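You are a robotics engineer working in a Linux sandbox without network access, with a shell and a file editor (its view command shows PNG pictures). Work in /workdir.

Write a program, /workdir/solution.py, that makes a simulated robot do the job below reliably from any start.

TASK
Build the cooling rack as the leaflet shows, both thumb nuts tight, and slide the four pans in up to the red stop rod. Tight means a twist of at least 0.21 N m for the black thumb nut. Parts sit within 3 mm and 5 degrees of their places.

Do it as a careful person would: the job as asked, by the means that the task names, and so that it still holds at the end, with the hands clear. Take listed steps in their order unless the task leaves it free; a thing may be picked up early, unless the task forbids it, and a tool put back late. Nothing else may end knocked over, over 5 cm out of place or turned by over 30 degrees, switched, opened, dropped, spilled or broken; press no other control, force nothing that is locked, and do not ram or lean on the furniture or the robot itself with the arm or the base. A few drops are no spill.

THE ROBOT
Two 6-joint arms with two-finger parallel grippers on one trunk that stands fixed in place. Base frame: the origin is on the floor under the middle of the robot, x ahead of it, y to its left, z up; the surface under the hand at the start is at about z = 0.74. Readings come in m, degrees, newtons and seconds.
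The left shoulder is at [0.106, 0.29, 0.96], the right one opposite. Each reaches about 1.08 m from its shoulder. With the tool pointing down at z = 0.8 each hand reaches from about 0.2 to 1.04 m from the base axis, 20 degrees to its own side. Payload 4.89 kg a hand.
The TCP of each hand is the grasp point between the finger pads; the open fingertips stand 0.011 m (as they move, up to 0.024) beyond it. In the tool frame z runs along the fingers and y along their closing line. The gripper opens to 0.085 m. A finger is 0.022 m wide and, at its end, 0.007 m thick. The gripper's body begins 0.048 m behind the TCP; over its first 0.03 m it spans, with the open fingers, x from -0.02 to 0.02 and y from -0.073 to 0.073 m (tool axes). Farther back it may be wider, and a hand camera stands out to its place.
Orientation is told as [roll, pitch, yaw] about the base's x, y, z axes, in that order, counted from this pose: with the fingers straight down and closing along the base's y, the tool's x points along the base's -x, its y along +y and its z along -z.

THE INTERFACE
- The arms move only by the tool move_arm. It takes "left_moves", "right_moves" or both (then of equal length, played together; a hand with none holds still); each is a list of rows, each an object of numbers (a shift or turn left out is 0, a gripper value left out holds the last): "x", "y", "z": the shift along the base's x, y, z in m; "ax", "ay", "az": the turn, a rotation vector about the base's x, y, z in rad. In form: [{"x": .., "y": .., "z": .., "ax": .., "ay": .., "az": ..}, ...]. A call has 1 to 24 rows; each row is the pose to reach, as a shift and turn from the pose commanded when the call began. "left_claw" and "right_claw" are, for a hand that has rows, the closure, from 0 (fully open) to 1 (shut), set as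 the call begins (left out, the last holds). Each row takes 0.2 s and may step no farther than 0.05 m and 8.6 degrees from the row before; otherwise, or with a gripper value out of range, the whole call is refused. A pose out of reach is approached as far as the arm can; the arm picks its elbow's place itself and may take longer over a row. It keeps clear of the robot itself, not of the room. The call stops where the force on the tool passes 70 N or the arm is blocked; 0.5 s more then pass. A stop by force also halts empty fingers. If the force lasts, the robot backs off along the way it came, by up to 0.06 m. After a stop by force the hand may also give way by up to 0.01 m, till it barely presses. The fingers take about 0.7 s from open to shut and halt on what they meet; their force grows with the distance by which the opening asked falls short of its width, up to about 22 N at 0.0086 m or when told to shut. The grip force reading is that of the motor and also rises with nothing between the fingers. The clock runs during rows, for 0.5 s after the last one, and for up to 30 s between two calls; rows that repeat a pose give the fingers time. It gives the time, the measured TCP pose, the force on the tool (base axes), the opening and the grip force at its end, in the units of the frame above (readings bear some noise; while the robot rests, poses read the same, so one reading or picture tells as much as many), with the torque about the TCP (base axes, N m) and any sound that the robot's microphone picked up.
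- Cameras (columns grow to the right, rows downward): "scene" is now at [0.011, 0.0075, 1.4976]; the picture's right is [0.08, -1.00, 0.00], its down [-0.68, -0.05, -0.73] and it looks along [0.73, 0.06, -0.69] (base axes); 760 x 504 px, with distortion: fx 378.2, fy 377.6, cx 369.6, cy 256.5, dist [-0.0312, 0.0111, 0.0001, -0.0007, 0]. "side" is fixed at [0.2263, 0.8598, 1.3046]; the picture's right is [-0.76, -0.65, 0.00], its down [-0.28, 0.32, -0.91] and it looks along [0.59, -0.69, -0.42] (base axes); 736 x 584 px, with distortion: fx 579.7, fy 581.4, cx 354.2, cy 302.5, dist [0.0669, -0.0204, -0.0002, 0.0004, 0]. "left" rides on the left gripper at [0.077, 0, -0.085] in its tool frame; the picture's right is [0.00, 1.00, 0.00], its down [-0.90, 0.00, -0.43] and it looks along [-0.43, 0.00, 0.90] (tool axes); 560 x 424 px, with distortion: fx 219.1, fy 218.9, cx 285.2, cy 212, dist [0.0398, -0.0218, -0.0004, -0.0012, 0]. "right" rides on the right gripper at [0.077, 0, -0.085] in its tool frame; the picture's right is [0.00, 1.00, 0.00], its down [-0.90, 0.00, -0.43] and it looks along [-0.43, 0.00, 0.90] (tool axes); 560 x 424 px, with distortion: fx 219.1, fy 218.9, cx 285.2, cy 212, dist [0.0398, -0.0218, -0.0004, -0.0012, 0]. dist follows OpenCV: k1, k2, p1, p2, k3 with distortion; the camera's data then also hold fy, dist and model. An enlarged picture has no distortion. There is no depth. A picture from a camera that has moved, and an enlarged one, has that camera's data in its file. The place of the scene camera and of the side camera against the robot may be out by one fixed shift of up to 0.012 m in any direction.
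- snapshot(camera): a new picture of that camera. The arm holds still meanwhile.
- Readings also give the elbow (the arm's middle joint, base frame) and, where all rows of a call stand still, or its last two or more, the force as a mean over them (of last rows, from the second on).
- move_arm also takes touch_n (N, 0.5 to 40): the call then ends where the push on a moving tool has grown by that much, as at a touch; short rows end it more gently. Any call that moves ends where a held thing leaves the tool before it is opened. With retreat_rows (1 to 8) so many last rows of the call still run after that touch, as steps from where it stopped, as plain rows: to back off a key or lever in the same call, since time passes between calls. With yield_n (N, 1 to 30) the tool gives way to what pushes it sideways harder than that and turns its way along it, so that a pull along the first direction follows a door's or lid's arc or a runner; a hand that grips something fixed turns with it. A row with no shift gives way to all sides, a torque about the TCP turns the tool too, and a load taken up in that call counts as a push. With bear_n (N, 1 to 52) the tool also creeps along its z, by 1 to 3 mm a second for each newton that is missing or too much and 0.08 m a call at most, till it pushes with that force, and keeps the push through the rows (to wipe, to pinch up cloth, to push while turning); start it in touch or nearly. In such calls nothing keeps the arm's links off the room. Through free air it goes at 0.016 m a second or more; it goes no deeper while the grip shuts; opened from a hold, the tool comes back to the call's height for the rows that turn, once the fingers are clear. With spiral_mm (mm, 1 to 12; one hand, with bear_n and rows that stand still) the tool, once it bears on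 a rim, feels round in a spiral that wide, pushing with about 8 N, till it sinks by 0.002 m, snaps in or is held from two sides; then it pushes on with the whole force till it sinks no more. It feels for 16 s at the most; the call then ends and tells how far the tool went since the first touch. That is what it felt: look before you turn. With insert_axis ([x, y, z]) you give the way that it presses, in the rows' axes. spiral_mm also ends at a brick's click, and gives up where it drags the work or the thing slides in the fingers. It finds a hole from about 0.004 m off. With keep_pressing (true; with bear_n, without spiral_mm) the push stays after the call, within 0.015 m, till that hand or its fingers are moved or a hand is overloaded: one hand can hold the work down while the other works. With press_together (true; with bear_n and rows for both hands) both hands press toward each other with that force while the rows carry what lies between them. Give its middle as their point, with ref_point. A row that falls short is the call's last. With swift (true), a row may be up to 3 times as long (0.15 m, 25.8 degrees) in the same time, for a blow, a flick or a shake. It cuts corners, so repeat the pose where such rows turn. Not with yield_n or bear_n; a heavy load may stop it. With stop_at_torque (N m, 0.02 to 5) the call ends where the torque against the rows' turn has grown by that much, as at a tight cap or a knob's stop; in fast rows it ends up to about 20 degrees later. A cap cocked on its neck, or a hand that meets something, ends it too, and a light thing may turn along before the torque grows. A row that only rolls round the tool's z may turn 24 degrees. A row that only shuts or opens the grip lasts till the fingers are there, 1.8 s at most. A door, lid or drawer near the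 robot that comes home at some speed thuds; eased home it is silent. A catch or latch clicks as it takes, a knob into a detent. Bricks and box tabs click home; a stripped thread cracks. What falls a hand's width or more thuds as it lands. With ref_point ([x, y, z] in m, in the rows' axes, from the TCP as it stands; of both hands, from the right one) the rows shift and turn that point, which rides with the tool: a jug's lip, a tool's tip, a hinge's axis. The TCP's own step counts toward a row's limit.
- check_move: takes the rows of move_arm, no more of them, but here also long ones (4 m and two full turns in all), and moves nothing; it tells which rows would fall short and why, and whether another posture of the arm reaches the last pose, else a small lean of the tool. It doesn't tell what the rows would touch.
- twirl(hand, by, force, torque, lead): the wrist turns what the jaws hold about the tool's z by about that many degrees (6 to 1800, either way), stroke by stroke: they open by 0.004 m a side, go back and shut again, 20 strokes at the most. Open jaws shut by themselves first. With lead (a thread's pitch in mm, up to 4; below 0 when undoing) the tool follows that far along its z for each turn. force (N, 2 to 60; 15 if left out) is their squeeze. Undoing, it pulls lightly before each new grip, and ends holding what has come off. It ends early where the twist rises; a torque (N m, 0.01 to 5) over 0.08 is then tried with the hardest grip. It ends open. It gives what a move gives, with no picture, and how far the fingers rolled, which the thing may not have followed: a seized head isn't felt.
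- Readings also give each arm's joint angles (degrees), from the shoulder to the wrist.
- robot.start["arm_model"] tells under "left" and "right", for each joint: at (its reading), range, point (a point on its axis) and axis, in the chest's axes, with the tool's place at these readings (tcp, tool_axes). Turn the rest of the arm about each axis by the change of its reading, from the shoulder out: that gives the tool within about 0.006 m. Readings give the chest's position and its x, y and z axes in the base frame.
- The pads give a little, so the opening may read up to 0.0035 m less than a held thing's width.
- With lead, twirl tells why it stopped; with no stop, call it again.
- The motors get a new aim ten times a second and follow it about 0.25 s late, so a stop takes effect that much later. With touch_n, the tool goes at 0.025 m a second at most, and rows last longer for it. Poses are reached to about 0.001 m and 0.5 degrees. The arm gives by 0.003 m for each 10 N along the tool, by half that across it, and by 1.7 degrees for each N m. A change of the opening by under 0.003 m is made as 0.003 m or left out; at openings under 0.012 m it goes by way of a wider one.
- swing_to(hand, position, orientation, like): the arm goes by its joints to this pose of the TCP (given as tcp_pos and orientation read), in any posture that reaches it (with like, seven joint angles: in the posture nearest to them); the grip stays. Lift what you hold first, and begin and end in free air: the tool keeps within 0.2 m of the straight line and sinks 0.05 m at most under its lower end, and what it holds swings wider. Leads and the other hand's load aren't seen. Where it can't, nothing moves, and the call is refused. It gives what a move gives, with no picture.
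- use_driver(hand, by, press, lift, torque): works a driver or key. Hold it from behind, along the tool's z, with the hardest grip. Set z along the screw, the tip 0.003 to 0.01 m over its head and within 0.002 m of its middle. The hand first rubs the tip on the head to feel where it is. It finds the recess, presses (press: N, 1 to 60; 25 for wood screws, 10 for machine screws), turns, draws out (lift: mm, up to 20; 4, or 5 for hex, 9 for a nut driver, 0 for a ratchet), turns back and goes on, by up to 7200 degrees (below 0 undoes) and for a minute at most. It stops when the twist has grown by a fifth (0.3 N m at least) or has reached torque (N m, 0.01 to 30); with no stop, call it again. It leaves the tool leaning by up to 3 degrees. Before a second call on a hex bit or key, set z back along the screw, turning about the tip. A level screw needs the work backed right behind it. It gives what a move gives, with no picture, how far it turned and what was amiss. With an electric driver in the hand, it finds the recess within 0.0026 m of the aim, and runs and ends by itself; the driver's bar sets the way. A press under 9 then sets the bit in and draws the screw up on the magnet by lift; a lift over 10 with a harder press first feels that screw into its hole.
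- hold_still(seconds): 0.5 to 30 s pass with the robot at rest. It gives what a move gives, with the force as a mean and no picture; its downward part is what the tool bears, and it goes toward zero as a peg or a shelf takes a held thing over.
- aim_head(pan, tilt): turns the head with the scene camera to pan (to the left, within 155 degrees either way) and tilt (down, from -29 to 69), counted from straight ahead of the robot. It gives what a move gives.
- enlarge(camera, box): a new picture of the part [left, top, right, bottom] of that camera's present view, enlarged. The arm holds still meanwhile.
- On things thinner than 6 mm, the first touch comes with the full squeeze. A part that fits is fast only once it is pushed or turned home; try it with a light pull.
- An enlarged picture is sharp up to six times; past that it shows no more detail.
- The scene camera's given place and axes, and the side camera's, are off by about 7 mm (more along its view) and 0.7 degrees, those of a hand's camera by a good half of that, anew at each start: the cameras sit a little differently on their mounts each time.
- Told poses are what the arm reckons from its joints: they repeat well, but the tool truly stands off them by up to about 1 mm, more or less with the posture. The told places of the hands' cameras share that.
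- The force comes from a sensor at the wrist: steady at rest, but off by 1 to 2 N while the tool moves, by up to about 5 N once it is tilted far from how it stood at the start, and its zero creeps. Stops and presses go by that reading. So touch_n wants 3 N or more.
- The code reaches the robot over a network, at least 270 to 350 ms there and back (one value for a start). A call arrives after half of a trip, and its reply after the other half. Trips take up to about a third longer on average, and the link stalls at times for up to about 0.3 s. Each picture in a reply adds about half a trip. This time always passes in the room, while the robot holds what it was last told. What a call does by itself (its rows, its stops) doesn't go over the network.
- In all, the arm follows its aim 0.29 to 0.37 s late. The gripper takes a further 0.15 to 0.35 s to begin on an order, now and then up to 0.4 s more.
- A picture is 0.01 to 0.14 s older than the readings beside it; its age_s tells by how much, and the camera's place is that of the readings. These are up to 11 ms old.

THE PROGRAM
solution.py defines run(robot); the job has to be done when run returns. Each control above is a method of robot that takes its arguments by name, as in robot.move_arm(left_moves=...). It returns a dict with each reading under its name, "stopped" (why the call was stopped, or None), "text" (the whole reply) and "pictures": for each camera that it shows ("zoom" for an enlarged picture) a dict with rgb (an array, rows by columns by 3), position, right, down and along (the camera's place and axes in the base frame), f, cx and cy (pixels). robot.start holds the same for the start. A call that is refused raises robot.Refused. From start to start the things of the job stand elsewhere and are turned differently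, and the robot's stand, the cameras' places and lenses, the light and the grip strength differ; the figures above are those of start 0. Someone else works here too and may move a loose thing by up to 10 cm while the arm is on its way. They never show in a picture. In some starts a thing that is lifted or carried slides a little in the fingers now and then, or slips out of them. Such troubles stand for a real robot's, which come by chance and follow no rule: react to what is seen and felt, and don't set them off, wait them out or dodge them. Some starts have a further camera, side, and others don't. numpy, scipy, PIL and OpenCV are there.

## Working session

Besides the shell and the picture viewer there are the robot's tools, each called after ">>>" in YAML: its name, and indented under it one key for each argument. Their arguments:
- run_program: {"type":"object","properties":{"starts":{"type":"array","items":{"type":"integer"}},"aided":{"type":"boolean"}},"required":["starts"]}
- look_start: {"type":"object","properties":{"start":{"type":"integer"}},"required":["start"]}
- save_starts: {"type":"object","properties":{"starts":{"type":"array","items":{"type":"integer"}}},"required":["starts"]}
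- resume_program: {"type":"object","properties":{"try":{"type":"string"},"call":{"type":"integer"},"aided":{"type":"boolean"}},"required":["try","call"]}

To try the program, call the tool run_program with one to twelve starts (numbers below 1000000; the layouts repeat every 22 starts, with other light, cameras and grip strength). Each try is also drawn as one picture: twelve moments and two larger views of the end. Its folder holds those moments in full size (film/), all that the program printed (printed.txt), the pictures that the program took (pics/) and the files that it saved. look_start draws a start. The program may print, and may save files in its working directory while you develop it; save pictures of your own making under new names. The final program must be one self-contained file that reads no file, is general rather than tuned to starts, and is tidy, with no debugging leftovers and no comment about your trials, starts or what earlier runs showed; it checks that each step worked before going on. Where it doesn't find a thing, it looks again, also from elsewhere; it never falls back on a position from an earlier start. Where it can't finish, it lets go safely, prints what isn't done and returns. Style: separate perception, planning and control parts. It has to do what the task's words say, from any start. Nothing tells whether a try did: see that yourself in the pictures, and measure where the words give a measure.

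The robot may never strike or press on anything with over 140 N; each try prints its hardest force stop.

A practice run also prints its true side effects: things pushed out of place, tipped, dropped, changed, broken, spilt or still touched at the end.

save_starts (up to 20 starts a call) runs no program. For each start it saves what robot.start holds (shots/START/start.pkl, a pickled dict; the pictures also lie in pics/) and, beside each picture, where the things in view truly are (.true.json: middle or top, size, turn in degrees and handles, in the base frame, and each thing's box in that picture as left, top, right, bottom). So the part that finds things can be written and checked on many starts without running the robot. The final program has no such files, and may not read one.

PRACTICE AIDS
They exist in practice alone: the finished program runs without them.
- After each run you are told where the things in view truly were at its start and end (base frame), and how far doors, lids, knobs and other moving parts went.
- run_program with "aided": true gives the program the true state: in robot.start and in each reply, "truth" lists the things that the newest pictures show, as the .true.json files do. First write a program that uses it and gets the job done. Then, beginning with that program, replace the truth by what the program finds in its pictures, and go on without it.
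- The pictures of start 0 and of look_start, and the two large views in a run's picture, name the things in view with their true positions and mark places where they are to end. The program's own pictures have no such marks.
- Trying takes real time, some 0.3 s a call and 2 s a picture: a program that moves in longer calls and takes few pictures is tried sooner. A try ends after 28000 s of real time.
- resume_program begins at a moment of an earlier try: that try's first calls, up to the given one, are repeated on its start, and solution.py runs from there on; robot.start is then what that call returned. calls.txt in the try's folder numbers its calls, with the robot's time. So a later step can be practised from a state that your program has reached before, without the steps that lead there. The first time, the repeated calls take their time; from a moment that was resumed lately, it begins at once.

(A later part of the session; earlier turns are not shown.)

```bash
cd /workdir && cat src/04*.py src/06*.py
```

```text
# ======================================================================================
# Perception, part 2: finding things on the table
# ======================================================================================

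CELL = 0.003
# The share of a model's edges that has to be borne out, from afar and from close by.
GOOD_SHARE, CLOSE_SHARE = 0.55, 0.7

# The ways in which a thing can rest on a level top, each with the turns to try.
RESTS = {"leaflet": [(np.eye(4), range(-30, 31, 5))],
         "base": [(shift(z=BASE_HEIGHT), range(-60, 61, 5))],
         "holder": [(shift(z=HOLDER_HEIGHT), range(-90, 90, 6))],
         "frame": [(shift(z=0.012) @ turn(X, -92), range(0, 360, 8)), (shift(z=0.0242) @ turn(X, 90), range(0, 360, 8))],
         "rod": [(shift(z=0.013) @ turn(Y, 92.4), range(0, 360, 5))],
         "bar": [(np.eye(4), range(0, 180, 5)), (shift(z=0.014) @ turn(Y, 90), range(0, 360, 5)),
                 (shift(z=BAR_TOP) @ turn(Y, 180), range(0, 180, 5))],
         "nut": [(np.eye(4), [0]), (shift(z=NUT_HEIGHT) @ turn(Y, 180), [0]),
                 (shift(z=NUT_RADIUS) @ turn(Y, 90), range(0, 360, 20))],
         "pan": [(np.eye(4), range(0, 180, 6))]}


def level_grid(half, step):
    """Points on a level square round the origin; rows run along x and columns along y."""
    ticks = np.arange(-round(half / step), round(half / step) + 1) * step
    return ticks[:, None, None] * X + ticks[None, :, None] * Y


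def colour_masks(view, table_z):
    """Sorts the pixels by colour. The table top serves as the reference, so the light's tint drops out."""
    logs = np.log(cv2.GaussianBlur(view.rgb, (0, 0), 1.0) + 4)
    tones = np.stack([logs[..., 0] - logs[..., 1], logs[..., 2] - logs[..., 1], logs[..., 1]], axis=-1)
    pixels = view.project((0.87, 0, table_z) + level_grid(0.25, 0.005) * (1, 2.4, 1))
    columns, rows = pixels[view.shows(pixels)].astype(int).T
    samples = tones[rows, columns] if len(rows) else tones.reshape(-1, 3)
    samples = samples[samples[:, 2] >= np.percentile(samples[:, 2], 30)]
    table = np.median(samples[samples[:, 1] <= np.percentile(samples[:, 1], 60)], axis=0)
    red, blue, light = np.moveaxis(tones - table, -1, 0)
    grey = (blue > 0.33) & (red > -0.34) & (red < 0.04)
    return {"table": (np.abs(red) < 0.09) & (blue < 0.16) & (light > -0.7),
            "wood": (red + 0.25 * blue > 0.09) & (red > 0.04) & (red < 0.35) & (light > -1.3),
            "red": red > 0.45, "blue": red < -0.34, "dark": grey & (light < -0.15), "pale": grey & (light > -0.3)}


def changes(view, earlier):
    """The pixels in which a view differs from an earlier one of the same spot."""
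    now, then = (np.log(cv2.GaussianBlur(each.rgb, (0, 0), 1.3) + 12) for each in (view, earlier))
    change = np.abs(now - then - np.median(now - then, axis=(0, 1))).max(axis=2)
    changed = (change > max(0.08, 6 * np.median(change))).astype(np.uint8)
    return cv2.morphologyEx(changed, cv2.MORPH_CLOSE, cv2.getStructuringElement(cv2.MORPH_ELLIPSE, (13, 13))) > 0


def paint(canvas, polygons):
    for polygon in polygons:
        cv2.fillConvexPoly(canvas, cv2.convexHull(np.rint(np.clip(polygon, -2e3, 2e3) * 16).astype(np.int32)), 1, shift=4)
    return canvas


def silhouette(view, shapes):
    """The pixels that the shapes, each at its pose, cover."""
    polygons = [view.project(apply(pose, hull)) for shape, pose in shapes for hull in shape.hulls]
    return paint(np.zeros(view.rgb.shape[:2], np.uint8), polygons) > 0


def table_outline(view, table_z):
    """The corners of the table top, or None if it is not in view."""
    mask = cv2.morphologyEx(colour_masks(view, table_z)["table"].astype(np.uint8), cv2.MORPH_OPEN, np.ones((3, 3)))
    count, labels, stats, _ = cv2.connectedComponentsWithStats(mask)
    if count < 2 or stats[1:, 4].max() < 3000:
        return None
    large = 1 + np.flatnonzero(stats[1:, 4] > 0.05 * stats[1:, 4].max())
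    spots = view.on_level(np.argwhere(np.isin(labels, large))[:, ::-1], table_z)
    return cv2.boxPoints(cv2.minAreaRect(spots[:, :2].astype(np.float32)))


def template(shape, pose, eye):
    """Weights for the map cells round the origin: plus where the shape covers them from the eye, minus beside it."""
    polygons = []
    for hull in shape.hulls:
        rays = apply(pose, hull) - eye
        polygons.append((eye - rays * eye[2] / rays[:, 2:])[:, 1::-1] / CELL)
    half = int(min(np.abs(np.vstack(polygons)).max(), 250)) + 7
    inside = paint(np.zeros((2 * half + 1,) * 2, np.uint8), [polygon + half for polygon in polygons])
    away = cv2.distanceTransform(1 - inside, cv2.DIST_L2, 3)
    beside = (away > 1.5) & (away < 5)
    return (inside / inside.sum() - 0.5 * beside / beside.sum()).astype(np.float32)


class Survey:
    """Brings the world up to date with some views: follows what has stayed and seeks what has not.

    `earlier` are the same views from a time when nothing was missing; `zoom` takes a closer view of some points.
    """

    def __init__(self, world, views, rough=False, earlier=(), zoom=None):
        self.world, self.views, self.earlier, self.zoom = world, views, dict(zip(views, earlier)), zoom
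        self.doubts = ((0.01, 0.007, 0.008), (0.8, 0.8, 2.5)) if rough else ((0.005, 0.005, 0.002), (0.4, 0.4, 2.5))
        self.masks = {view: colour_masks(view, world.table_z) for view in views}

    def update(self):
        """A thing that shows neither where it was nor elsewhere may be covered, so it keeps its place, unseen."""
        world = self.world
        known = [thing for thing in world.things if thing.carrier is None and thing.pose is not None]
        gone = {thing: thing.pose for thing in known if not self.stays(thing)}
        for thing in gone:
            world.lose(thing, thing.pose)
        for thing, pose in gone.items():
            found = self.seek(thing)
            world.put(thing, pose if found is None else found, seen=found is not None)
        self.seek_missing()

    def seek_missing(self):
        """The large things come first, so that what they cover is ruled out for the small ones."""
        world = self.world
        missing = [thing for thing in world.things if thing.carrier is None and not thing.seen]
        for thing in sorted(missing, key=lambda thing: -norm(np.ptp(world.whole_shape(thing).bounds, axis=0))):
            if thing.pose is None or not (self.stays(thing) and thing.seen):
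                found = self.seek(thing)
                if found is not None:
                    world.put(thing, found)

    def best_view(self, shape, pose):
        points = apply(pose, shape.points)
        return max(self.views, key=lambda view: np.mean([view.shows(view.project(points), border) for border in (3, 40)]))

    def fit(self, thing, guess):
        """The fit of a thing with its riders; it counts for nothing where the colour is wrong."""
        shape, screens = self.world.whole_shape(thing), self.world.surroundings(thing)
        view = self.best_view(shape, guess)
        about = shift(*apply(guess, shape.middle))
        fit = fit_pose(view, shape, guess, freedom(guess, *self.doubts, about), screens)
        covered = silhouette(view, [(shape, fit.pose)]) & ~silhouette(view, screens)
        if self.world.riders(thing) or not covered.any() or self.masks[view][thing.colour][covered].mean() > 0.35:
            return fit
        return fit._replace(share=0.0)

    def stays(self, thing):
        fit = self.fit(thing, thing.pose)
        if fit.count < 0.15 * len(thing.shape.points):
            return True
        if fit.share >= GOOD_SHARE:
            self.world.put(thing, thing.pose if close(fit.pose, thing.pose, 0.003, 1.5) else fit.pose)
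        return fit.share >= GOOD_SHARE

    def evidence(self, view, thing):
        """For each pixel: 1 where the thing's colour shows, -1 where another does, 0 where nothing can be told."""
        world, coloured = self.world, self.masks[view][thing.colour]
        covered = silhouette(view, world.surroundings(thing))
        others = [] if thing.colour == "red" else world.obstacles(thing, *world.riders(thing), world.base)
        doubtful = covered.copy() if view in self.earlier else silhouette(view, others)
        if thing.colour in ("dark", "wood"):
            edge = np.vstack([np.linspace(a, b, 30) for a, b in itertools.combinations(world.table_outline, 2)])
            edge = np.column_stack([edge, np.full(len(edge), world.table_z)])
            beyond = paint(np.zeros(covered.shape, np.uint8), [view.project(edge)]) == 0
            covered, doubtful = covered | beyond, doubtful | beyond
        if view in self.earlier:
            doubtful &= ~changes(view, self.earlier[view])
        return (coloured & ~doubtful).astype(np.float32) - (~coloured & ~covered)

    def matches(self, view, signs, shape, rest, yaws, z):
        """Scores and poses of the shape laid over each larger patch of its colour."""
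        middle = apply(rest, shape.middle)
        poses = [turn(Z, yaw) @ shift(*-middle[:2]) @ rest for yaw in yaws]
        _, _, stats, centres = cv2.connectedComponentsWithStats((cv2.blur(signs, (3, 3)) > 0.5).astype(np.uint8))
        for label in 1 + np.argsort(-stats[1:, 4])[:8]:
            spot = view.on_level(centres[label], z + middle[2]) - middle[2] * Z
            if self.world.from_edge(spot) < 0:
                continue
            eye = place(view.pose) - spot
            templates = [template(shape, pose, eye) for pose in poses]
            if stats[label, 4] < 0.15 * silhouette(view, [(shape, shift(*spot) @ poses[0])]).sum():
                continue
            play = int(min(0.5 * stats[label, 2:4].max() * norm(eye) / view.focal[0], 0.15) / CELL) + 3
            half = play + max(len(weights) for weights in templates) // 2
            cells = view.project(spot + level_grid(half * CELL, CELL)).astype(np.float32)
            cells = cv2.remap(signs, cells, None, cv2.INTER_LINEAR)
            for pose, weights in zip(poses, templates):
                first = half - play - len(weights) // 2
                window = cells[first:len(cells) - first, first:len(cells) - first]
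                _, score, _, (column, row) = cv2.minMaxLoc(cv2.matchTemplate(window, weights, cv2.TM_CCORR))
                yield score, shift(*spot) @ shift((row - play) * CELL, (column - play) * CELL) @ pose

    def guesses(self, thing, rests, z, count=6):
        """The likeliest poses of a thing that rests on the level z, by its colour and outline."""
        found, best = [], []
        for view in self.views:
            signs = self.evidence(view, thing)
            for rest, yaws in rests:
                found += self.matches(view, signs, thing.shape, rest, yaws, z)
        found.sort(key=lambda match: -match[0])
        for pose in [pose for score, pose in found if score > max(0.25, found[0][0] - 0.5)]:
            if len(best) < count and not any(close(pose, other, 0.02, 13) for other in best):
                best.append(pose)
        return best

    def seek(self, thing):
        """Where the thing is, or None."""
        if self.zoom and thing in self.world.parts:
            return self.seek_fallen(thing)
        if thing is self.world.holder and self.world.riders(thing):
            guesses = self.holder_guesses()
        else:
            guesses = self.guesses(thing, RESTS[thing.kind][:1], self.world.table_z)
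        fits = [self.fit(thing, guess) for guess in guesses]
        fits = [fit for fit in fits if fit.share >= GOOD_SHARE and fit.count >= 0.15 * len(thing.shape.points)]
        return max(fits, key=lambda fit: fit.share).pose if fits else None

    def seek_fallen(self, part):
        """Takes a close look at each likely spot for a part that may lie any way up and on top of other things."""
        middle = part.shape.middle
        guesses = self.guesses(part, RESTS[part.kind], self.world.table_z, 70)
        groups = [[hint] for hint in part.hints]
        while guesses and len(groups) < 5:
            away = [norm(apply(guess, middle) - apply(guesses[0], middle)) > 0.05 for guess in guesses]
            groups.append([guess for guess, far in zip(guesses, away) if not far][:20])
            guesses = list(itertools.compress(guesses, away))
        signs = {view: cv2.dilate(self.evidence(view, part), np.ones((5, 5))) > 0 for view in self.views}
        most, best = 0.5, None
        for group in groups:
            if most < 0.7:
                merit, pose = self.fit_fallen(self.zoom(extent(part.shape, *group)), part, group, signs)
                most, best = (merit, pose) if merit > most else (most, best)
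        return best

    def fit_fallen(self, view, part, guesses, signs):
        """The merit and the pose of the best fit: borne out by many edges and by the signs, and possible."""
        screens, middle = self.world.obstacles(part), part.shape.middle

        def rated(guess, shifts, turns):
            pose, share, count = fit_pose(view, part.shape, guess,
                                          freedom(guess, shifts, turns, shift(*apply(guess, middle))), screens)
            wide = self.best_view(part.shape, pose)
            points = apply(pose, part.shape.points)
            columns, rows = wide.project(points[wide.sees(points, screens)]).astype(int).T
            backing = min(1.0, signs[wide][rows, columns].sum() / (0.6 * len(rows) + 1))
            play = self.world.play_round(part, pose)
            possible = np.interp(play, (-0.008, -0.003, 0.005, 0.02), (0.3, 1, 1, 0.6))
            possible *= 0.6 if wrong_way_up(view, part.kind, pose, screens) else 1
            return share * count / (count + 0.08 * len(points)) * backing * possible, pose

        propped = [self.propped(part, guess, place(view.pose)) for guess in guesses]
        guesses = guesses + [pose for pose, guess in zip(propped, guesses) if not close(pose, guess, 0.003, 2)]
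        level = sorted((rated(guess, (0.005, 0.005, 0.001), (0.5, 0.5, 5)) for guess in guesses), key=itemgetter(0))
        leaning = []
        for fit in level[-8:] if level[-1][0] < 0.8 else []:
            for tilt in (12, 6, 2):
                fit = max(fit, rated(fit[1], (0.004, 0.004, 0.003), (tilt, tilt, tilt)), key=itemgetter(0))
            leaning.append(fit)
        for _, pose in sorted(leaning, key=itemgetter(0))[-3:]:
            for twin in [pose] + ([pose @ PLAIN_FACES[part.kind].flip] if part.kind in PLAIN_FACES else []):
                leaning.append(rated(self.grounded(part, twin, place(view.pose)), (0.001,) * 3, (1, 1, 1)))
        return max([level[-1], *((merit - 0.04, pose) for merit, pose in leaning)], key=itemgetter(0))

    def grounded(self, part, pose, eye):
        """The pose moved along the line of sight, away from the eye, till the part touches something."""
        ray = unit(apply(pose, part.shape.middle) - eye)
        poses = (shift(*depth * ray) @ pose for depth in np.arange(-0.04, 0.04, 0.001))
        return next((moved for moved in poses if self.world.play_round(part, moved) < 0.0003), pose)

    def propped(self, part, pose, eye):
        """How a part that seems to lie on the table at the pose would lie on the low things that are there."""
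        middle = apply(pose, part.shape.middle)
        offsets, slopes = apply(pose, part.shape.skin) - middle, level_grid(0.4, 0.02).reshape(-1, 3)
        for rise in np.arange(0, 0.04, 0.002):
            spot = middle + rise * (eye - middle) / (eye - middle)[2]
            sunk = self.world.ground(spot + offsets, part) - (spot + offsets)[:, 2]
            lifts = (sunk - slopes @ offsets.T).max(axis=1)
            if lifts.min() < 0.001:
                tilt = nudged(shift(*spot), np.concatenate([np.zeros(3), np.cross(slopes[lifts.argmin()], Z)]))
                return tilt @ shift(*-middle) @ pose
        return pose

    def holder_guesses(self):
        """The holder is mostly hidden by the frames, so it is found by the red rod that stands in it."""
        holder, rod = self.world.holder, Thing("rod", "red")

        def agreement(pose):
            view = self.best_view(holder.shape, pose)
            riders = silhouette(view, [(part.shape, pose @ part.slot) for part in self.world.riders(holder)])
            bare = silhouette(view, [(holder.shape, pose)]) & ~riders
            masks = self.masks[view]
            return (masks["wood"][bare].sum() - masks["table"][riders | bare].sum()) / max(1, bare.sum())

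        spots = self.guesses(rod, [(np.eye(4), [0])], self.world.table_z + HOLDER_HEIGHT)[:1]
        poses = [spot @ turn(Z, yaw) @ inverse(HOLDER_SLOTS["rod"][0]) for spot in spots for yaw in range(0, 360, 4)]
        return sorted(poses, key=agreement)[-5:]

    def landmark(self, thing):
        """A thing as these views show it, with the guess that it lies level on the table."""
        guess = flat_pose(*thing.pose[:2, 3], self.world.table_z, yaw_of(thing.pose)) @ RESTS[thing.kind][0][0]
        shape = self.world.whole_shape(thing)
        view = self.best_view(shape, thing.pose)
        return Landmark(shape, guess, freedom(guess, (0.1, 0.1, 0.0003), (0.02, 0.02, 10)),
                        [(view.told, inverse(view.pose) @ thing.pose)])
# ======================================================================================
# Control, part 1: the robot's calls
# ======================================================================================

class Setback(Exception):
    """Something did not go as planned; the step may be tried again."""


# The longest step of one row, in metres and degrees.
TRAVEL, CARRY, NEAR, CREEP = (0.045, 8.0), (0.028, 6.0), (0.012, 4.0), (0.002, 1.0)
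ROWS_PER_CALL = 24
SHARPEST_ZOOM = 6


def paced(poses, pace):
    """Rows along the poses, slowed at both ends and at bends."""
    poses = [poses[0]] + [pose for a, b in zip(poses, poses[1:]) for pose in between(a, b, 0.011, 4)]
    steps = np.array([difference(a, b) for a, b in zip(poses, poses[1:])])
    lengths, angles = np.linalg.norm(steps[:, :3], axis=1), np.degrees(np.linalg.norm(steps[:, 3:], axis=1))
    bends = np.linalg.norm(np.diff(unit(steps[:, :3]), axis=0, prepend=0, append=0), axis=1)
    bends = ndimage.gaussian_filter1d(bends[1:] + bends[:-1], 2.5, mode="constant") / 2
    durations = np.max([lengths / pace[0], angles / pace[1], lengths * np.minimum(bends, 0.25) / 0.003], axis=0)
    times = np.concatenate([[0], np.cumsum(durations + 1e-6)])
    marks = np.interp(np.linspace(0, times[-1], math.ceil(times[-1]) + 1)[1:-1], times, np.arange(len(poses)))
    return [nudged(poses[int(mark)], steps[int(mark)] * (mark % 1)) for mark in marks] + [poses[-1]]


class Rig:
    """Moves the hands and takes the pictures. `tools` follows the poses that the hands were last told."""

    def __init__(self, robot):
        self.robot, self.readings = robot, robot.start
        self.mounts = {camera: np.eye(4) for camera in ("scene", *HANDS)}
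        self.lenses = {camera: View(camera, robot.start["pictures"][camera], self.mounts) for camera in self.mounts}
        self.tools = {hand: self.measured(hand) for hand in HANDS}
        self.brackets = {hand: (inverse(self.tools[hand]) @ self.lenses[hand].told, 1) for hand in HANDS}

    def call(self, name, **arguments):
        try:
            return getattr(self.robot, name)(**arguments)
        except self.robot.Refused as refusal:
            raise Setback(f"{name} was refused: {refusal}") from refusal

    def measured(self, hand):
        rotation = Rotation.from_euler("xyz", self.readings[f"{hand}_orientation"], degrees=True).as_matrix()
        return make_pose(rotation, self.readings[f"{hand}_tcp_pos"]) @ TOOL_DOWN

    def width(self, hand):
        return self.readings[f"{hand}_width"]

    def twist(self, hand, pivot):
        """The torque on the tool about the upright line through the pivot."""
        arm = place(self.measured(hand)) - pivot
        return float(self.readings[f"{hand}_moment"][2] + np.cross(arm, self.readings[f"{hand}_force"])[2])

    def play(self, hand, rows, opening=None, **options):
        """Sends the poses as rows; tells whether the hand got to the last one without being stopped."""
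        if opening is not None:
            options[f"{hand}_claw"] = float(np.clip(1 - opening / WIDEST_OPENING, 0, 1))
        for batch in np.array_split(np.array(rows), math.ceil(len(rows) / ROWS_PER_CALL)):
            steps = [difference(self.tools[hand], pose).tolist() for pose in batch]
            options[f"{hand}_moves"] = [dict(zip(("x", "y", "z", "ax", "ay", "az"), step)) for step in steps]
            self.readings = self.call("move_arm", **options)
            measured, short = self.measured(hand), "out of reach" in self.readings["text"]
            trust = 1.0 if self.readings["stopped"] or short else 0.0 if options.get("swift") else 0.25
            self.tools[hand] = nudged(batch[-1], trust * difference(batch[-1], measured))
            if short and not close(batch[-1], measured, 0.002, 1):
                raise Setback(f"the {hand} arm fell short")
            if self.readings["stopped"]:
                return False
        return True

    def move(self, hand, poses, pace, opening=None, **options):
        return self.play(hand, paced([self.tools[hand], *poses], pace), opening, **options)

    def grip(self, hand, opening):
        """Sets the fingers and waits till they stand; gives the width between them."""
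        for _ in range(4):
            before = self.width(hand)
            self.play(hand, [self.tools[hand]], opening)
            squeezing = opening == 0 and self.readings[f"{hand}_finger_force"] > 10
            if squeezing or min(abs(self.width(hand) - opening), abs(self.width(hand) - before)) < 0.001:
                break
        return self.width(hand)

    def view(self, camera, picture):
        view = View(camera, picture, self.mounts)
        if camera in HANDS:
            bracket, count = self.brackets[camera]
            step = difference(bracket, inverse(self.measured(camera)) @ view.told)
            self.brackets[camera] = nudged(bracket, step / (count + 1)), count + 1
            self.tools[camera] = nudged(self.tools[camera], 0.6 * difference(self.tools[camera], self.tool_in(view)))
        view.screens = [(hand_screen(self.width(hand)), self.tools[hand]) for hand in HANDS]
        return view

    def tool_in(self, view):
        """The pose of the tool that carried the view's camera; this is steadier than the tool's own reading."""
        return view.told @ inverse(self.brackets[view.camera][0])

    def glance(self, camera):
        self.lenses[camera] = self.view(camera, self.call("snapshot", camera=camera)["pictures"][camera])
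        return self.lenses[camera]

    def look(self, camera, points, margin=0.015):
        """An enlarged view that takes in the points."""
        lens = copy.copy(self.lenses[camera])
        if camera in HANDS:
            lens.told = self.tools[camera] @ self.brackets[camera][0]
        around = np.reshape(points, (-1, 1, 3)) + margin * np.vstack([np.eye(3), -np.eye(3)])
        pixels = np.clip(lens.project(around.reshape(-1, 3)), 0, lens.size)
        half = lens.size * max(1 / SHARPEST_ZOOM, *(np.ptp(pixels, axis=0) / lens.size)) / 2
        middle = np.clip((pixels.min(axis=0) + pixels.max(axis=0)) / 2, half, lens.size - half)
        box = np.concatenate([middle - half, middle + half]).round().astype(int).tolist()
        return self.view(camera, self.call("enlarge", camera=camera, box=box)["pictures"]["zoom"])
```

```bash
cd /workdir && cat src/05*.py
```

```text
# ======================================================================================
# Planning: grasps, the legs by which a part gets to its seat, and clear routes
# ======================================================================================

# The tool's pose in the part's axes, the part's width there, and the opening to come with.
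Grasp = namedtuple("Grasp", "pose width opening cost")
# A pose at which a part is taken or left. Free travel begins or ends at that pose shifted by `entry`.
Station = namedtuple("Station", "kind pose entry cost")
# One hand at a station, with the grasp of that index; `twin` is the part's symmetry that it makes use of.
Stance = namedtuple("Stance", "cost hand index grasp twin station")
# One carry, with the stance of the hand that takes over if it ends in the air.
Leg = namedtuple("Leg", "pick put taker")
# A part in a hand, taken from the pose `origin`. In the tool's axes, `grip` is the part's pose and `bias` is by
# how much the hand's camera misjudges it.
Hold = namedtuple("Hold", "hand part grip grasp origin bias", defaults=[None, None])
# A way to turn a nut: by one hand, from the first heading down to the last.
Stroke = namedtuple("Stroke", "hand grasp first last")

STAND_OFF = 0.06
FINGER_HALF = 0.011
PAN_WALL_LEAN, PAN_FLOAT = 22.6, 0.007


def pinch(tip, heading, lean, roll, width, play, cost=0.0, axes=np.eye(4)):
    """The grasp whose fingertips end at `tip`."""
    return Grasp(axes @ tool_pose(tip, heading, lean, roll) @ shift(z=-tip_reach(width)), width, width + play, cost)


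def corner_drop(lean):
    """How far the corner of a leaning finger reaches below the middle of its tip."""
    return FINGER_HALF * abs(math.sin(math.radians(lean)))


def frame_grasps():
    """By the top rail near either end; a lying frame also across two ledges, from either face."""
    grasps = [Grasp(tool_pose((x, 0, 0.177), heading, lean), 0.012, 0.03, abs(lean - 30) / 30)
              for x, heading in ((-0.035, 0), (0.035, 180)) for lean in (15, 30, 45)]
    for lean, heading in itertools.product((0, 25), (0, 180)):
        grasps += [pinch((0, 0, depth + corner_drop(lean)), heading, lean, 0, width, 0.014, 3, shift(z=z) @ turn(X, angle))
                   for angle, z, depth, width in ((90, 0.0858, 0.007, 0.0405), (-90, 0.0918, -0.02, 0.0525))]
    return grasps


def rod_grasps():
    """Deep in the fingers near the top; a lying rod with the fingertips."""
    grasps = [Grasp(tool_pose((0, 0, 0.155), 0, lean), 0.012, 0.03, abs(lean - 45) / 30) for lean in (35, 45, 55)]
    return grasps + [pinch((0.005 - corner_drop(90 - lean), 0, z), 0, lean, roll, 0.012, 0.02, 3)
                     for z, lean in ((0.15, 60), (0.06, 90), (0.06, 115)) for roll in (0, 180)]


def bar_grasps():
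    """By the handle; a bar on its side or back by whatever faces up."""
    grasps = [pinch((0, y, BAR_PLATE + 0.0025 + corner_drop(lean)), 90, lean, 0, 0.016, 0.02, abs(lean - 25) / 40 - 30 * y)
              for y, lean in ((0, 15), (0, 30), (0, 42), (-0.025, 30))]
    for lean, heading in itertools.product((0, 25), (90, -90)):
        grasps += [pinch((0, y, depth + corner_drop(lean)), heading, lean, 0, 0.028, 0.016, 3, shift(z=0.014) @ turn(Y, angle))
                   for angle, y, depth in ((90, -0.03, -0.011), (90, 0.03, -0.011), (180, -0.03, -0.004))]
    return grasps


def nut_grasps():
    """Across the rim and as deep as the table allows, whichever way up the nut lies."""
    def by_corner(lean, roll, cost, rest):
        corner = (-0.005 + 0.002 * (lean > 30) if lean else -FINGER_HALF, 0, 0.002)
        tip = apply(shift(*corner) @ turn(Y, -lean), FINGER_HALF * X)
        return pinch(tip, 0, lean, roll, 2 * NUT_RADIUS, 0.012, cost, inverse(rest))

    upright, upturned, on_edge = (rest for rest, _ in RESTS["nut"])
    steep = [(45, 0), (45, 180)]
    return ([by_corner(lean, roll, (lean / 25) ** 2, upright) for lean, roll in [(0, 0), (15, 0), (22, 0), (30, 0), *steep]]
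            + [by_corner(lean, roll, 1, upturned) for lean, roll in [(0, 0), (25, 0), *steep]]
            + [pinch((0.0085, 0, 0.004), 0, 0, roll, width, 0.012, 1, inverse(on_edge))
               for roll, width in ((0, 2 * NUT_RADIUS), (180, 2 * NUT_RADIUS), (90, NUT_HEIGHT), (-90, NUT_HEIGHT))])


def pan_grasps():
    """By the middle of a long or a short wall, with the fingers sloping as the wall does."""
    return [pinch((-wall, 0, 0.007), 0, PAN_WALL_LEAN, roll, 0.004, 0.012, cost, turn(Z, yaw))
            for wall, yaw, cost in ((0.0578, 0, 0), (0.0849, 90, 1)) for roll in (90, -90)]


GRASPS = {"frame": frame_grasps(), "rod": rod_grasps(), "bar": bar_grasps(), "nut": nut_grasps(), "pan": pan_grasps()}
TURNING_GRASPS = [pinch((0, 0, 0.0026 + corner_drop(lean)), 0, lean, 0, 2 * NUT_RADIUS, 0.012, (lean / 25) ** 2)
                  for lean in (0, 15, 22, 30)]
# Where a part that lies awkwardly can be pinched at need: a point inside it, the closing line and the width there.
PINCH_SPOTS = {"frame": [((x, 0, 0.179), line, 0.012) for x in (-0.025, 0.025) for line in (Y, Z)]
               + [((x, 0, 0.092), X, 0.01) for x in (-0.05, 0.05)],
               "rod": [((0, 0, z), Y, 0.012) for z in (0.03, 0.07, 0.11, 0.15)],
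               "bar": [((0, y, 0.004), X, 0.028) for y in np.linspace(-0.1, 0.1, 9)]
               + [((0, y, 0.014), Z, BAR_TOP) for y in (-0.03, 0.03)]
               + [((x, y, 0.004), Z, BAR_PLATE) for x in (-0.007, 0.007) for y in (-0.07, 0.07)],
               "nut": [((0, 0, 0.0085), Y, 2 * NUT_RADIUS), ((0.005, 0, 0.007), Z, NUT_HEIGHT)],
               "pan": []}
TWINS = {kind: np.array([turn(Z, 360 * k / count) for k in range(count)])
         for kind, count in (("frame", 1), ("rod", 24), ("bar", 2), ("nut", 24), ("pan", 2))}
ENTRIES = {"frame": 0.03 * Z, "rod": 0.03 * Z, "bar": 0.035 * Z, "nut": 0.026 * Z, "pan": PAN_FLOAT * Z - 0.15 * X}
LIFT = 0.035 * Z


def makeshift_grasps(kind):
    """Grasps at the pinch spots, from every side on which the part itself leaves room for the hand."""
    shape = SHAPES[kind]
    for point, line, width in PINCH_SPOTS[kind]:
        spot = make_pose(np.column_stack([np.roll(line, -1), line, np.roll(line, 1)]), point)
        balls, cost = hand_balls(width + 0.01), 4 + 40 * norm(point - shape.middle)
        for swing, roll, aside in itertools.product(range(0, 360, 15), (0, 180), (-0.007, 0, 0.007)):
            pose = spot @ turn(Y, swing) @ turn(Z, roll) @ shift(aside, 0, 0.005 - tip_reach(width))
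            if np.all(shape.distance(inverse(pose), balls[:, :3], np.inf) > balls[:, 3]):
                yield Grasp(pose, width, width + 0.01, cost + 100 * abs(aside))


def stance_tool(stance, part_pose=None):
    return (stance.station.pose if part_pose is None else part_pose) @ stance.twin @ stance.grasp.pose


def backed(tool, distance=STAND_OFF):
    return tool @ shift(z=-distance)


def look_pose(target, distance, heading, lean, roll):
    """A tool pose from which the hand's camera sees the target beside the fingers."""
    return tool_pose(target, heading, lean, roll) @ shift(*(distance * (0.12 * X - Z) - CAMERA_PLACE))


def swing_and_twist(pose):
    """Splits a pose's rotation into a swing (a level rotation vector) after a twist about z."""
    axis = np.cross(Z, pose[:3, 2])
    swing = unit(axis) * math.atan2(norm(axis), pose[2, 2])
    return swing, yaw_of(nudged(pose, np.concatenate([np.zeros(3), -swing])))


def sweep(start, goal, vias, long_way):
    """Closely spaced poses along the vias; the turning is done between the first via and the last."""
    corners = np.array([place(start), *vias, place(goal)])
    (swing, twist), (last_swing, last_twist) = swing_and_twist(start), swing_and_twist(goal)
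    change = wrap(last_twist - twist)
    change -= math.copysign(360, change) * long_way
    lengths = np.linalg.norm(np.diff(corners, axis=0), axis=1) + 1e-6
    turning = lengths * ([0, *[1] * (len(vias) - 1), 0] if len(vias) > 1 else 1)
    turning /= turning.sum()
    angle = math.hypot(change, math.degrees(norm(last_swing - swing)))
    times = np.concatenate([[0], np.cumsum(np.maximum(lengths / 0.01, turning * angle / 3))])
    ticks = np.linspace(0, times[-1], math.ceil(times[-1]) + 1)
    shares = np.interp(ticks, times, np.concatenate([[0], np.cumsum(turning)]))[:, None]
    poses = np.tile(np.eye(4), (len(ticks), 1, 1))
    poses[:, :3, 3] = np.column_stack([np.interp(ticks, times, column) for column in corners.T])
    poses[:, :3, :3] = (Rotation.from_rotvec(swing + shares * (last_swing - swing))
                        * Rotation.from_rotvec(np.radians(twist + shares * change) * Z)).as_matrix()
    return poses


def detours(start, goal):
    """Lists of via points between two places: straight, over or in front of what is in the way, or rising late."""
    top, front = max(start[2], goal[2]), min(start[0], goal[0])
    over = {((x0, start[1], z), (x1, goal[1], z))
            for z in (min(start[2], goal[2]), top, top + 0.03, top + 0.08, top + 0.15, top + 0.24)
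            for x in (front, front - 0.08, front - 0.18)
            for x0, x1 in ((x, x), (start[0], x), (x, goal[0]), (start[0], goal[0]))}
    late = {((x0, start[1], z), (x, y, z), (x, y, goal[2]))
            for radius in (0, 0.07, 0.12, 0.17) for x, y, _ in goal + radius * spokes(8)[2:7]
            for x0 in (start[0], x) for z in (start[2], start[2] + 0.015) if z < goal[2] - 0.03}
    return [(), *sorted(over | late)]


class Planner:
    """Works out what the arms can reach without touching anything. `tools` holds the hands' present poses."""

    MARGIN = 0.015

    def __init__(self, world, arms, tools):
        self.world, self.arms, self.tools = world, arms, tools
        self.failed_grips = []

    def room(self, centres, radii, left_out):
        """For each set of balls, its distance from the table and from the things on it."""
        world = self.world
        (front, right), (_, left) = world.table_outline.min(axis=0), world.table_outline.max(axis=0)
        to_table = np.maximum(centres[..., 2] - world.table_z, front - centres[..., 0])
        to_sides = np.minimum(centres[..., 1] - right, left - centres[..., 1]) + 0.35
        to_things = np.min([shape.distance(pose, centres, radii + 2 * self.MARGIN)
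                            for shape, pose in world.obstacles(*left_out)] + [to_sides], axis=0)
        return (to_table - radii).min(axis=1), (to_things - radii).min(axis=1)

    def body(self, hand, poses, opening):
        arm = self.arms[hand]
        return arm.balls(poses, arm.posture(poses).links, opening)

    def apart(self, body, other):
        """For each pose of a body, its distance from all poses of another."""
        distances = cdist(body[0].reshape(-1, 3), other[0].reshape(-1, 3)) - np.tile(other[1], len(other[0]))
        return (distances.min(axis=1).reshape(len(body[0]), -1) - body[1]).min(axis=1)

    def clearance(self, hand, poses, opening, hold=None):
        """For each tool pose, the distance of the arm, the hand and its load from everything else."""
        left_out = [hold.part] if hold else []
        bodies = [self.body(hand, poses, opening)]
        if hold:
            skin = apply(hold.grip, hold.part.shape.skin)
            bodies.append((apply_each(poses, skin), np.zeros(len(skin))))
        other = self.body(OTHER[hand], self.tools[OTHER[hand]][None], 0.03)
        return np.min([[*self.room(*body, left_out), self.apart(body, other)] for body in bodies], axis=(0, 1))

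    def reaches(self, hand, poses, ease=6):
        posture = self.arms[hand].posture(np.asarray(poses))
        least = min(ease, posture.ease[0] - 1)
        return posture.ease[-1] > ease and posture.ease.min() > least and np.all(np.abs(np.diff(posture.spin)) < 90)

    def burden(self, corners, loaded):
        """The length of a way; with a load, it counts for more the higher it runs, and much more off the table."""
        points = np.vstack([np.linspace(a, b, 4) for a, b in zip(corners, corners[1:])])
        inside = np.array([self.world.from_edge(point) for point in points])
        risks = loaded * (10 * (points[:, 2] - self.world.table_z) + 60 * np.clip(0.09 - inside, 0, 0.15))
        return float(np.linalg.norm(np.diff(points, axis=0), axis=1) @ (1 + (risks[1:] + risks[:-1]) / 2))

    def route(self, hand, start, goal, opening, hold=None):
        """Closely spaced tool poses from the start to the goal, or None. An upright load stays upright."""
        if not self.reaches(hand, [goal]):
            return None
        upright = hold and max(tilt_of(start @ hold.grip), tilt_of(goal @ hold.grip)) < 45
        guide = hold.grip if upright else TOOL_DOWN
        at_ends = self.clearance(hand, np.array([start, goal]), opening, hold) - 0.002
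        first, last = place(start @ guide), place(goal @ guide)
        scattered = (first, last) + np.random.default_rng(0).normal((-0.05, 0, 0.05), 0.09, (120, 2, 3))
        ways = [vias for group in (detours(first, last), scattered)
                for vias in sorted(group, key=lambda vias: self.burden([first, *vias, last], hold is not None))]
        for vias, long_way in itertools.product(ways, (False, True)):
            poses = sweep(start @ guide, goal @ guide, vias, long_way) @ inverse(guide)
            if self.reaches(hand, poses):
                growth = 0.001 * np.arange(len(poses))
                needed = np.minimum(np.minimum(at_ends[0] + growth, at_ends[1] + growth[::-1]), self.MARGIN)
                if all(np.all(self.clearance(hand, poses[::step], opening, hold) > needed[::step]) for step in (5, 1)):
                    return poses
        return None

    def ratings(self, hand, tools, grasp, part, entries):
        """How awkward it is to come to each of the tool poses and to leave it again; infinite if it cannot be done."""
        trials = np.stack([tools, backed(tools, STAND_OFF / 3), backed(tools), tools], axis=1)
        trials[:, 3, :3, 3] += entries
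        posture = self.arms[hand].posture(trials.reshape(-1, 4, 4))
        ease, spin = posture.ease.reshape(-1, 4), posture.spin.reshape(-1, 4)
        fine = np.flatnonzero((ease.min(axis=1) > 10) & (np.ptp(spin, axis=1) < 90))
        costs = np.full(len(tools), np.inf)
        if len(fine):
            body = self.body(hand, trials[fine].reshape(-1, 4, 4), grasp.opening)
            to_table, to_things = (room.reshape(-1, 4).min(axis=1) for room in self.room(*body, [part]))
            cost = (grasp.cost + (np.maximum(45 - ease[fine].min(axis=1), 0) / 15) ** 2 + np.abs(spin[fine, 0]) / 300
                    + (np.maximum(0.02 - to_things, 0) / 0.01) ** 2)
            costs[fine] = np.where(np.minimum(to_table, to_things) > 0.0005, cost, np.inf)
        return costs

    def stances(self, part, grasps, stations):
        """For each station, the ways of holding the part there."""
        twins, found = TWINS[part.kind], [[] for _ in stations]
        poses = np.concatenate([station.pose @ twins for station in stations])
        entries = np.repeat([station.entry for station in stations], len(twins), axis=0)
        for hand, (index, grasp) in itertools.product(HANDS, enumerate(grasps)):
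            costs = np.concatenate([self.ratings(hand, poses[k:k + 500] @ grasp.pose, grasp, part, entries[k:k + 500])
                                    for k in range(0, len(poses), 500)]).reshape(len(stations), -1)
            for station, row, stances in zip(stations, costs, found):
                stances += [Stance(row[k], hand, index, grasp, twins[k], station)
                            for k in np.argsort(row)[:4] if np.isfinite(row[k])]
        return found

    def clear_poses(self, part, poses):
        skin = part.shape.skin
        _, to_things = self.room(apply_each(np.array(poses), skin), np.zeros(len(skin)), [part])
        return [pose for pose, room in zip(poses, to_things) if room > self.MARGIN]

    def table_stations(self, part, goal, rests):
        """Free spots on the table at which to set the part down in each of the rests, near to its way."""
        world, front, found = self.world, self.world.table_outline[:, 0].min(), []
        corners = box_corners(part.shape.bounds)
        for rest, yaws in rests:
            centred = shift(*-apply(rest, corners.mean(axis=0))[:2]) @ rest
            yaws = range(0, max(yaws) + 1, 45)
            step = 0.03 if len(yaws) <= 4 else 0.06
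            poses = [flat_pose(x, y, world.table_z, yaw) @ centred for yaw in yaws
                     for x in np.arange(front + 0.085, front + 0.3, step) for y in np.arange(-0.54, 0.55, step)]
            stations = [Station("table", pose, LIFT, 6 + 3 * gap(part.pose, pose)[0] + 2.5 * gap(pose, goal)[0])
                        for pose in self.clear_poses(part, poses) if min(map(world.from_edge, apply(pose, corners))) > 0.005]
            found += sorted(stations, key=lambda station: station.cost)[:min(150, 40 * len(yaws))]
        return found

    def air_stations(self, part, tilts):
        """Poses in front of the rack at which the part can go from one hand to the other."""
        world, stations = self.world, []
        centred = shift(*-part.shape.middle)
        for (back, height), (axis, tilt) in itertools.product(((0.2, 0.16), (0.26, 0.24)), tilts):
            poses = [flat_pose(world.base.pose[0, 3] - back, 0, world.table_z + height, yaw) @ turn(axis, tilt) @ centred
                     for yaw in range(0, 360, 45)]
            stations += [Station("air", pose, 0 * Z, 8 + 5 * height + abs(tilt) / 90) for pose in self.clear_poses(part, poses)]
        return stations

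    def means(self, part, start, goal, hold):
        """Ever longer lists of grasps, and of stations at which to change from one to another."""
        grasps, rests = GRASPS[part.kind], RESTS[part.kind]
        grasps = grasps + [hold.grasp._replace(pose=inverse(hold.grip))] if hold else grasps
        yield grasps, []
        if tilt_of(part.pose) < 30 and part.kind in HOLDER_SLOTS:
            yield grasps, self.air_stations(part, [(X, 0)])
        elif tilt_of(part.pose) < 30:
            yield grasps, self.table_stations(part, goal, rests[:1])
        tilts = [] if part.kind == "nut" else [(X, 0), *itertools.product((X, Y), (45, -45, 90, -90, 135))]
        stations = self.table_stations(part, goal, rests) + self.air_stations(part, tilts)
        yield grasps, stations
        if not hold:
            picks, = self.stances(part, list(makeshift_grasps(part.kind)), [start])
            extra = {pick.index: pick.grasp for pick in sorted(picks, key=itemgetter(0))}
            yield grasps + list(extra.values())[:24], stations

    def can_pass(self, giver, taker):
        if giver.station.kind == "table":
            return True
        if giver.hand == taker.hand:
            return False
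        bodies = [self.body(stance.hand, np.array([stance_tool(stance), backed(stance_tool(stance))]), stance.grasp.opening)
                  for stance in (giver, taker)]
        return self.apart(*[(centres, 1.3 * radii) for centres, radii in bodies]).min() > 0.008

    def onward(self, ends, groups):
        """For each hand and grasp: the least cost of getting the part home, where to bring it next, and who takes over."""
        best = {}

        def offer(cost, put, taker):
            if cost < best.get((put.hand, put.index), (np.inf,))[0]:
                best[put.hand, put.index] = cost, put, taker

        for end in ends:
            offer(end.cost, end, None)
        for group in groups * 2:
            takers = sorted(((taker.cost + best[taker.hand, taker.index][0], taker) for taker in group
                             if (taker.hand, taker.index) in best), key=itemgetter(0))[:12]
            for giver, (cost, taker) in itertools.product(group, takers):
                cost += giver.cost + giver.station.cost
                if cost < best.get((giver.hand, giver.index), (np.inf,))[0] and self.can_pass(giver, taker):
                    offer(cost, giver, taker)
        return best

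    def can_carry(self, part, pick, put):
        tool, hand, grasp = stance_tool(pick), pick.hand, pick.grasp
        hold = Hold(hand, part, inverse(grasp.pose), grasp)
        return (self.route(hand, self.tools[hand], backed(tool), grasp.opening) is not None
                and self.route(hand, shift(*pick.station.entry) @ tool, shift(*put.station.entry) @ stance_tool(put),
                               grasp.width, hold) is not None)

    def way_out(self, part):
        """The shift that frees a part: upward, or to the front where it is under something."""
        skin, ways = apply(part.pose, part.shape.skin), np.array([LIFT, ENTRIES["pan"]])
        _, rooms = self.room(skin + ways[:, None], np.zeros(len(skin)), [part])
        return ways[np.argmax(rooms > 0.002)]

    def resting_places(self, hold):
        """Poses at which the held part could be left, the best first: where it was taken, then on the table."""
        part = hold.part
        stations = [Station("table", hold.origin, LIFT, 0), *self.table_stations(part, part.pose, RESTS[part.kind])]
        groups = self.stances(part, [hold.grasp._replace(pose=inverse(hold.grip))], stations)
        stances = [stance for group in groups for stance in group if stance.hand == hold.hand]
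        return [stance.station.pose @ stance.twin
                for stance in sorted(stances, key=lambda stance: stance.cost + stance.station.cost)]

    def next_leg(self, part, goal, hold=None):
        """The cost of the whole way to the seat at `goal` and its first leg; None if there is no way."""
        start = Station("start", part.pose, self.way_out(part), 0)
        for grasps, stations in self.means(part, start, goal, hold):
            picks, ends = self.stances(part, grasps, [start, Station("seat", goal, ENTRIES[part.kind], 0)])
            failures = [sum(close(stance_tool(pick), tool, 0.015, 20) for tool in self.failed_grips) for pick in picks]
            picks = [pick._replace(cost=pick.cost + 3 * count) for pick, count in zip(picks, failures)]
            best = self.onward(ends, self.stances(part, grasps, stations) if stations else [])
            if hold and (hold.hand, len(grasps) - 1) in best:
                cost, put, taker = best[hold.hand, len(grasps) - 1]
                return cost, Leg(None, put, taker)
            options = [(pick.cost + best[pick.hand, pick.index][0], Leg(pick, *best[pick.hand, pick.index][1:]))
                       for pick in picks if not hold and (pick.hand, pick.index) in best]
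            for cost, leg in sorted(options, key=itemgetter(0))[:6]:
                if self.can_carry(part, leg.pick, leg.put):
                    return cost, leg
        return None

    def stroke(self, nut, pose):
        """The handiest way to turn a nut that sits at the pose; None if there is none."""
        headings, options = np.arange(-360, 361, 5), []
        for hand, grasp in itertools.product(HANDS, TURNING_GRASPS):
            tools = np.array([pose @ turn(Z, heading) @ grasp.pose for heading in headings])
            posture = self.arms[hand].posture(shift(z=0.02) @ tools)
            _, room = self.room(*self.body(hand, tools, grasp.opening), [nut])
            runs, count = ndimage.label((posture.ease > 16) & (room > 0.0005))
            for run in (headings[runs == label + 1] for label in range(count)):
                span = min(np.ptp(run), 300 if grasp.cost == 0 else 140)
                if span >= 40:
                    options.append((600 / span + grasp.cost, Stroke(hand, grasp, run.mean() + span / 2, run.mean() - span / 2)))
        return min(options, key=itemgetter(0))[1] if options else None
```

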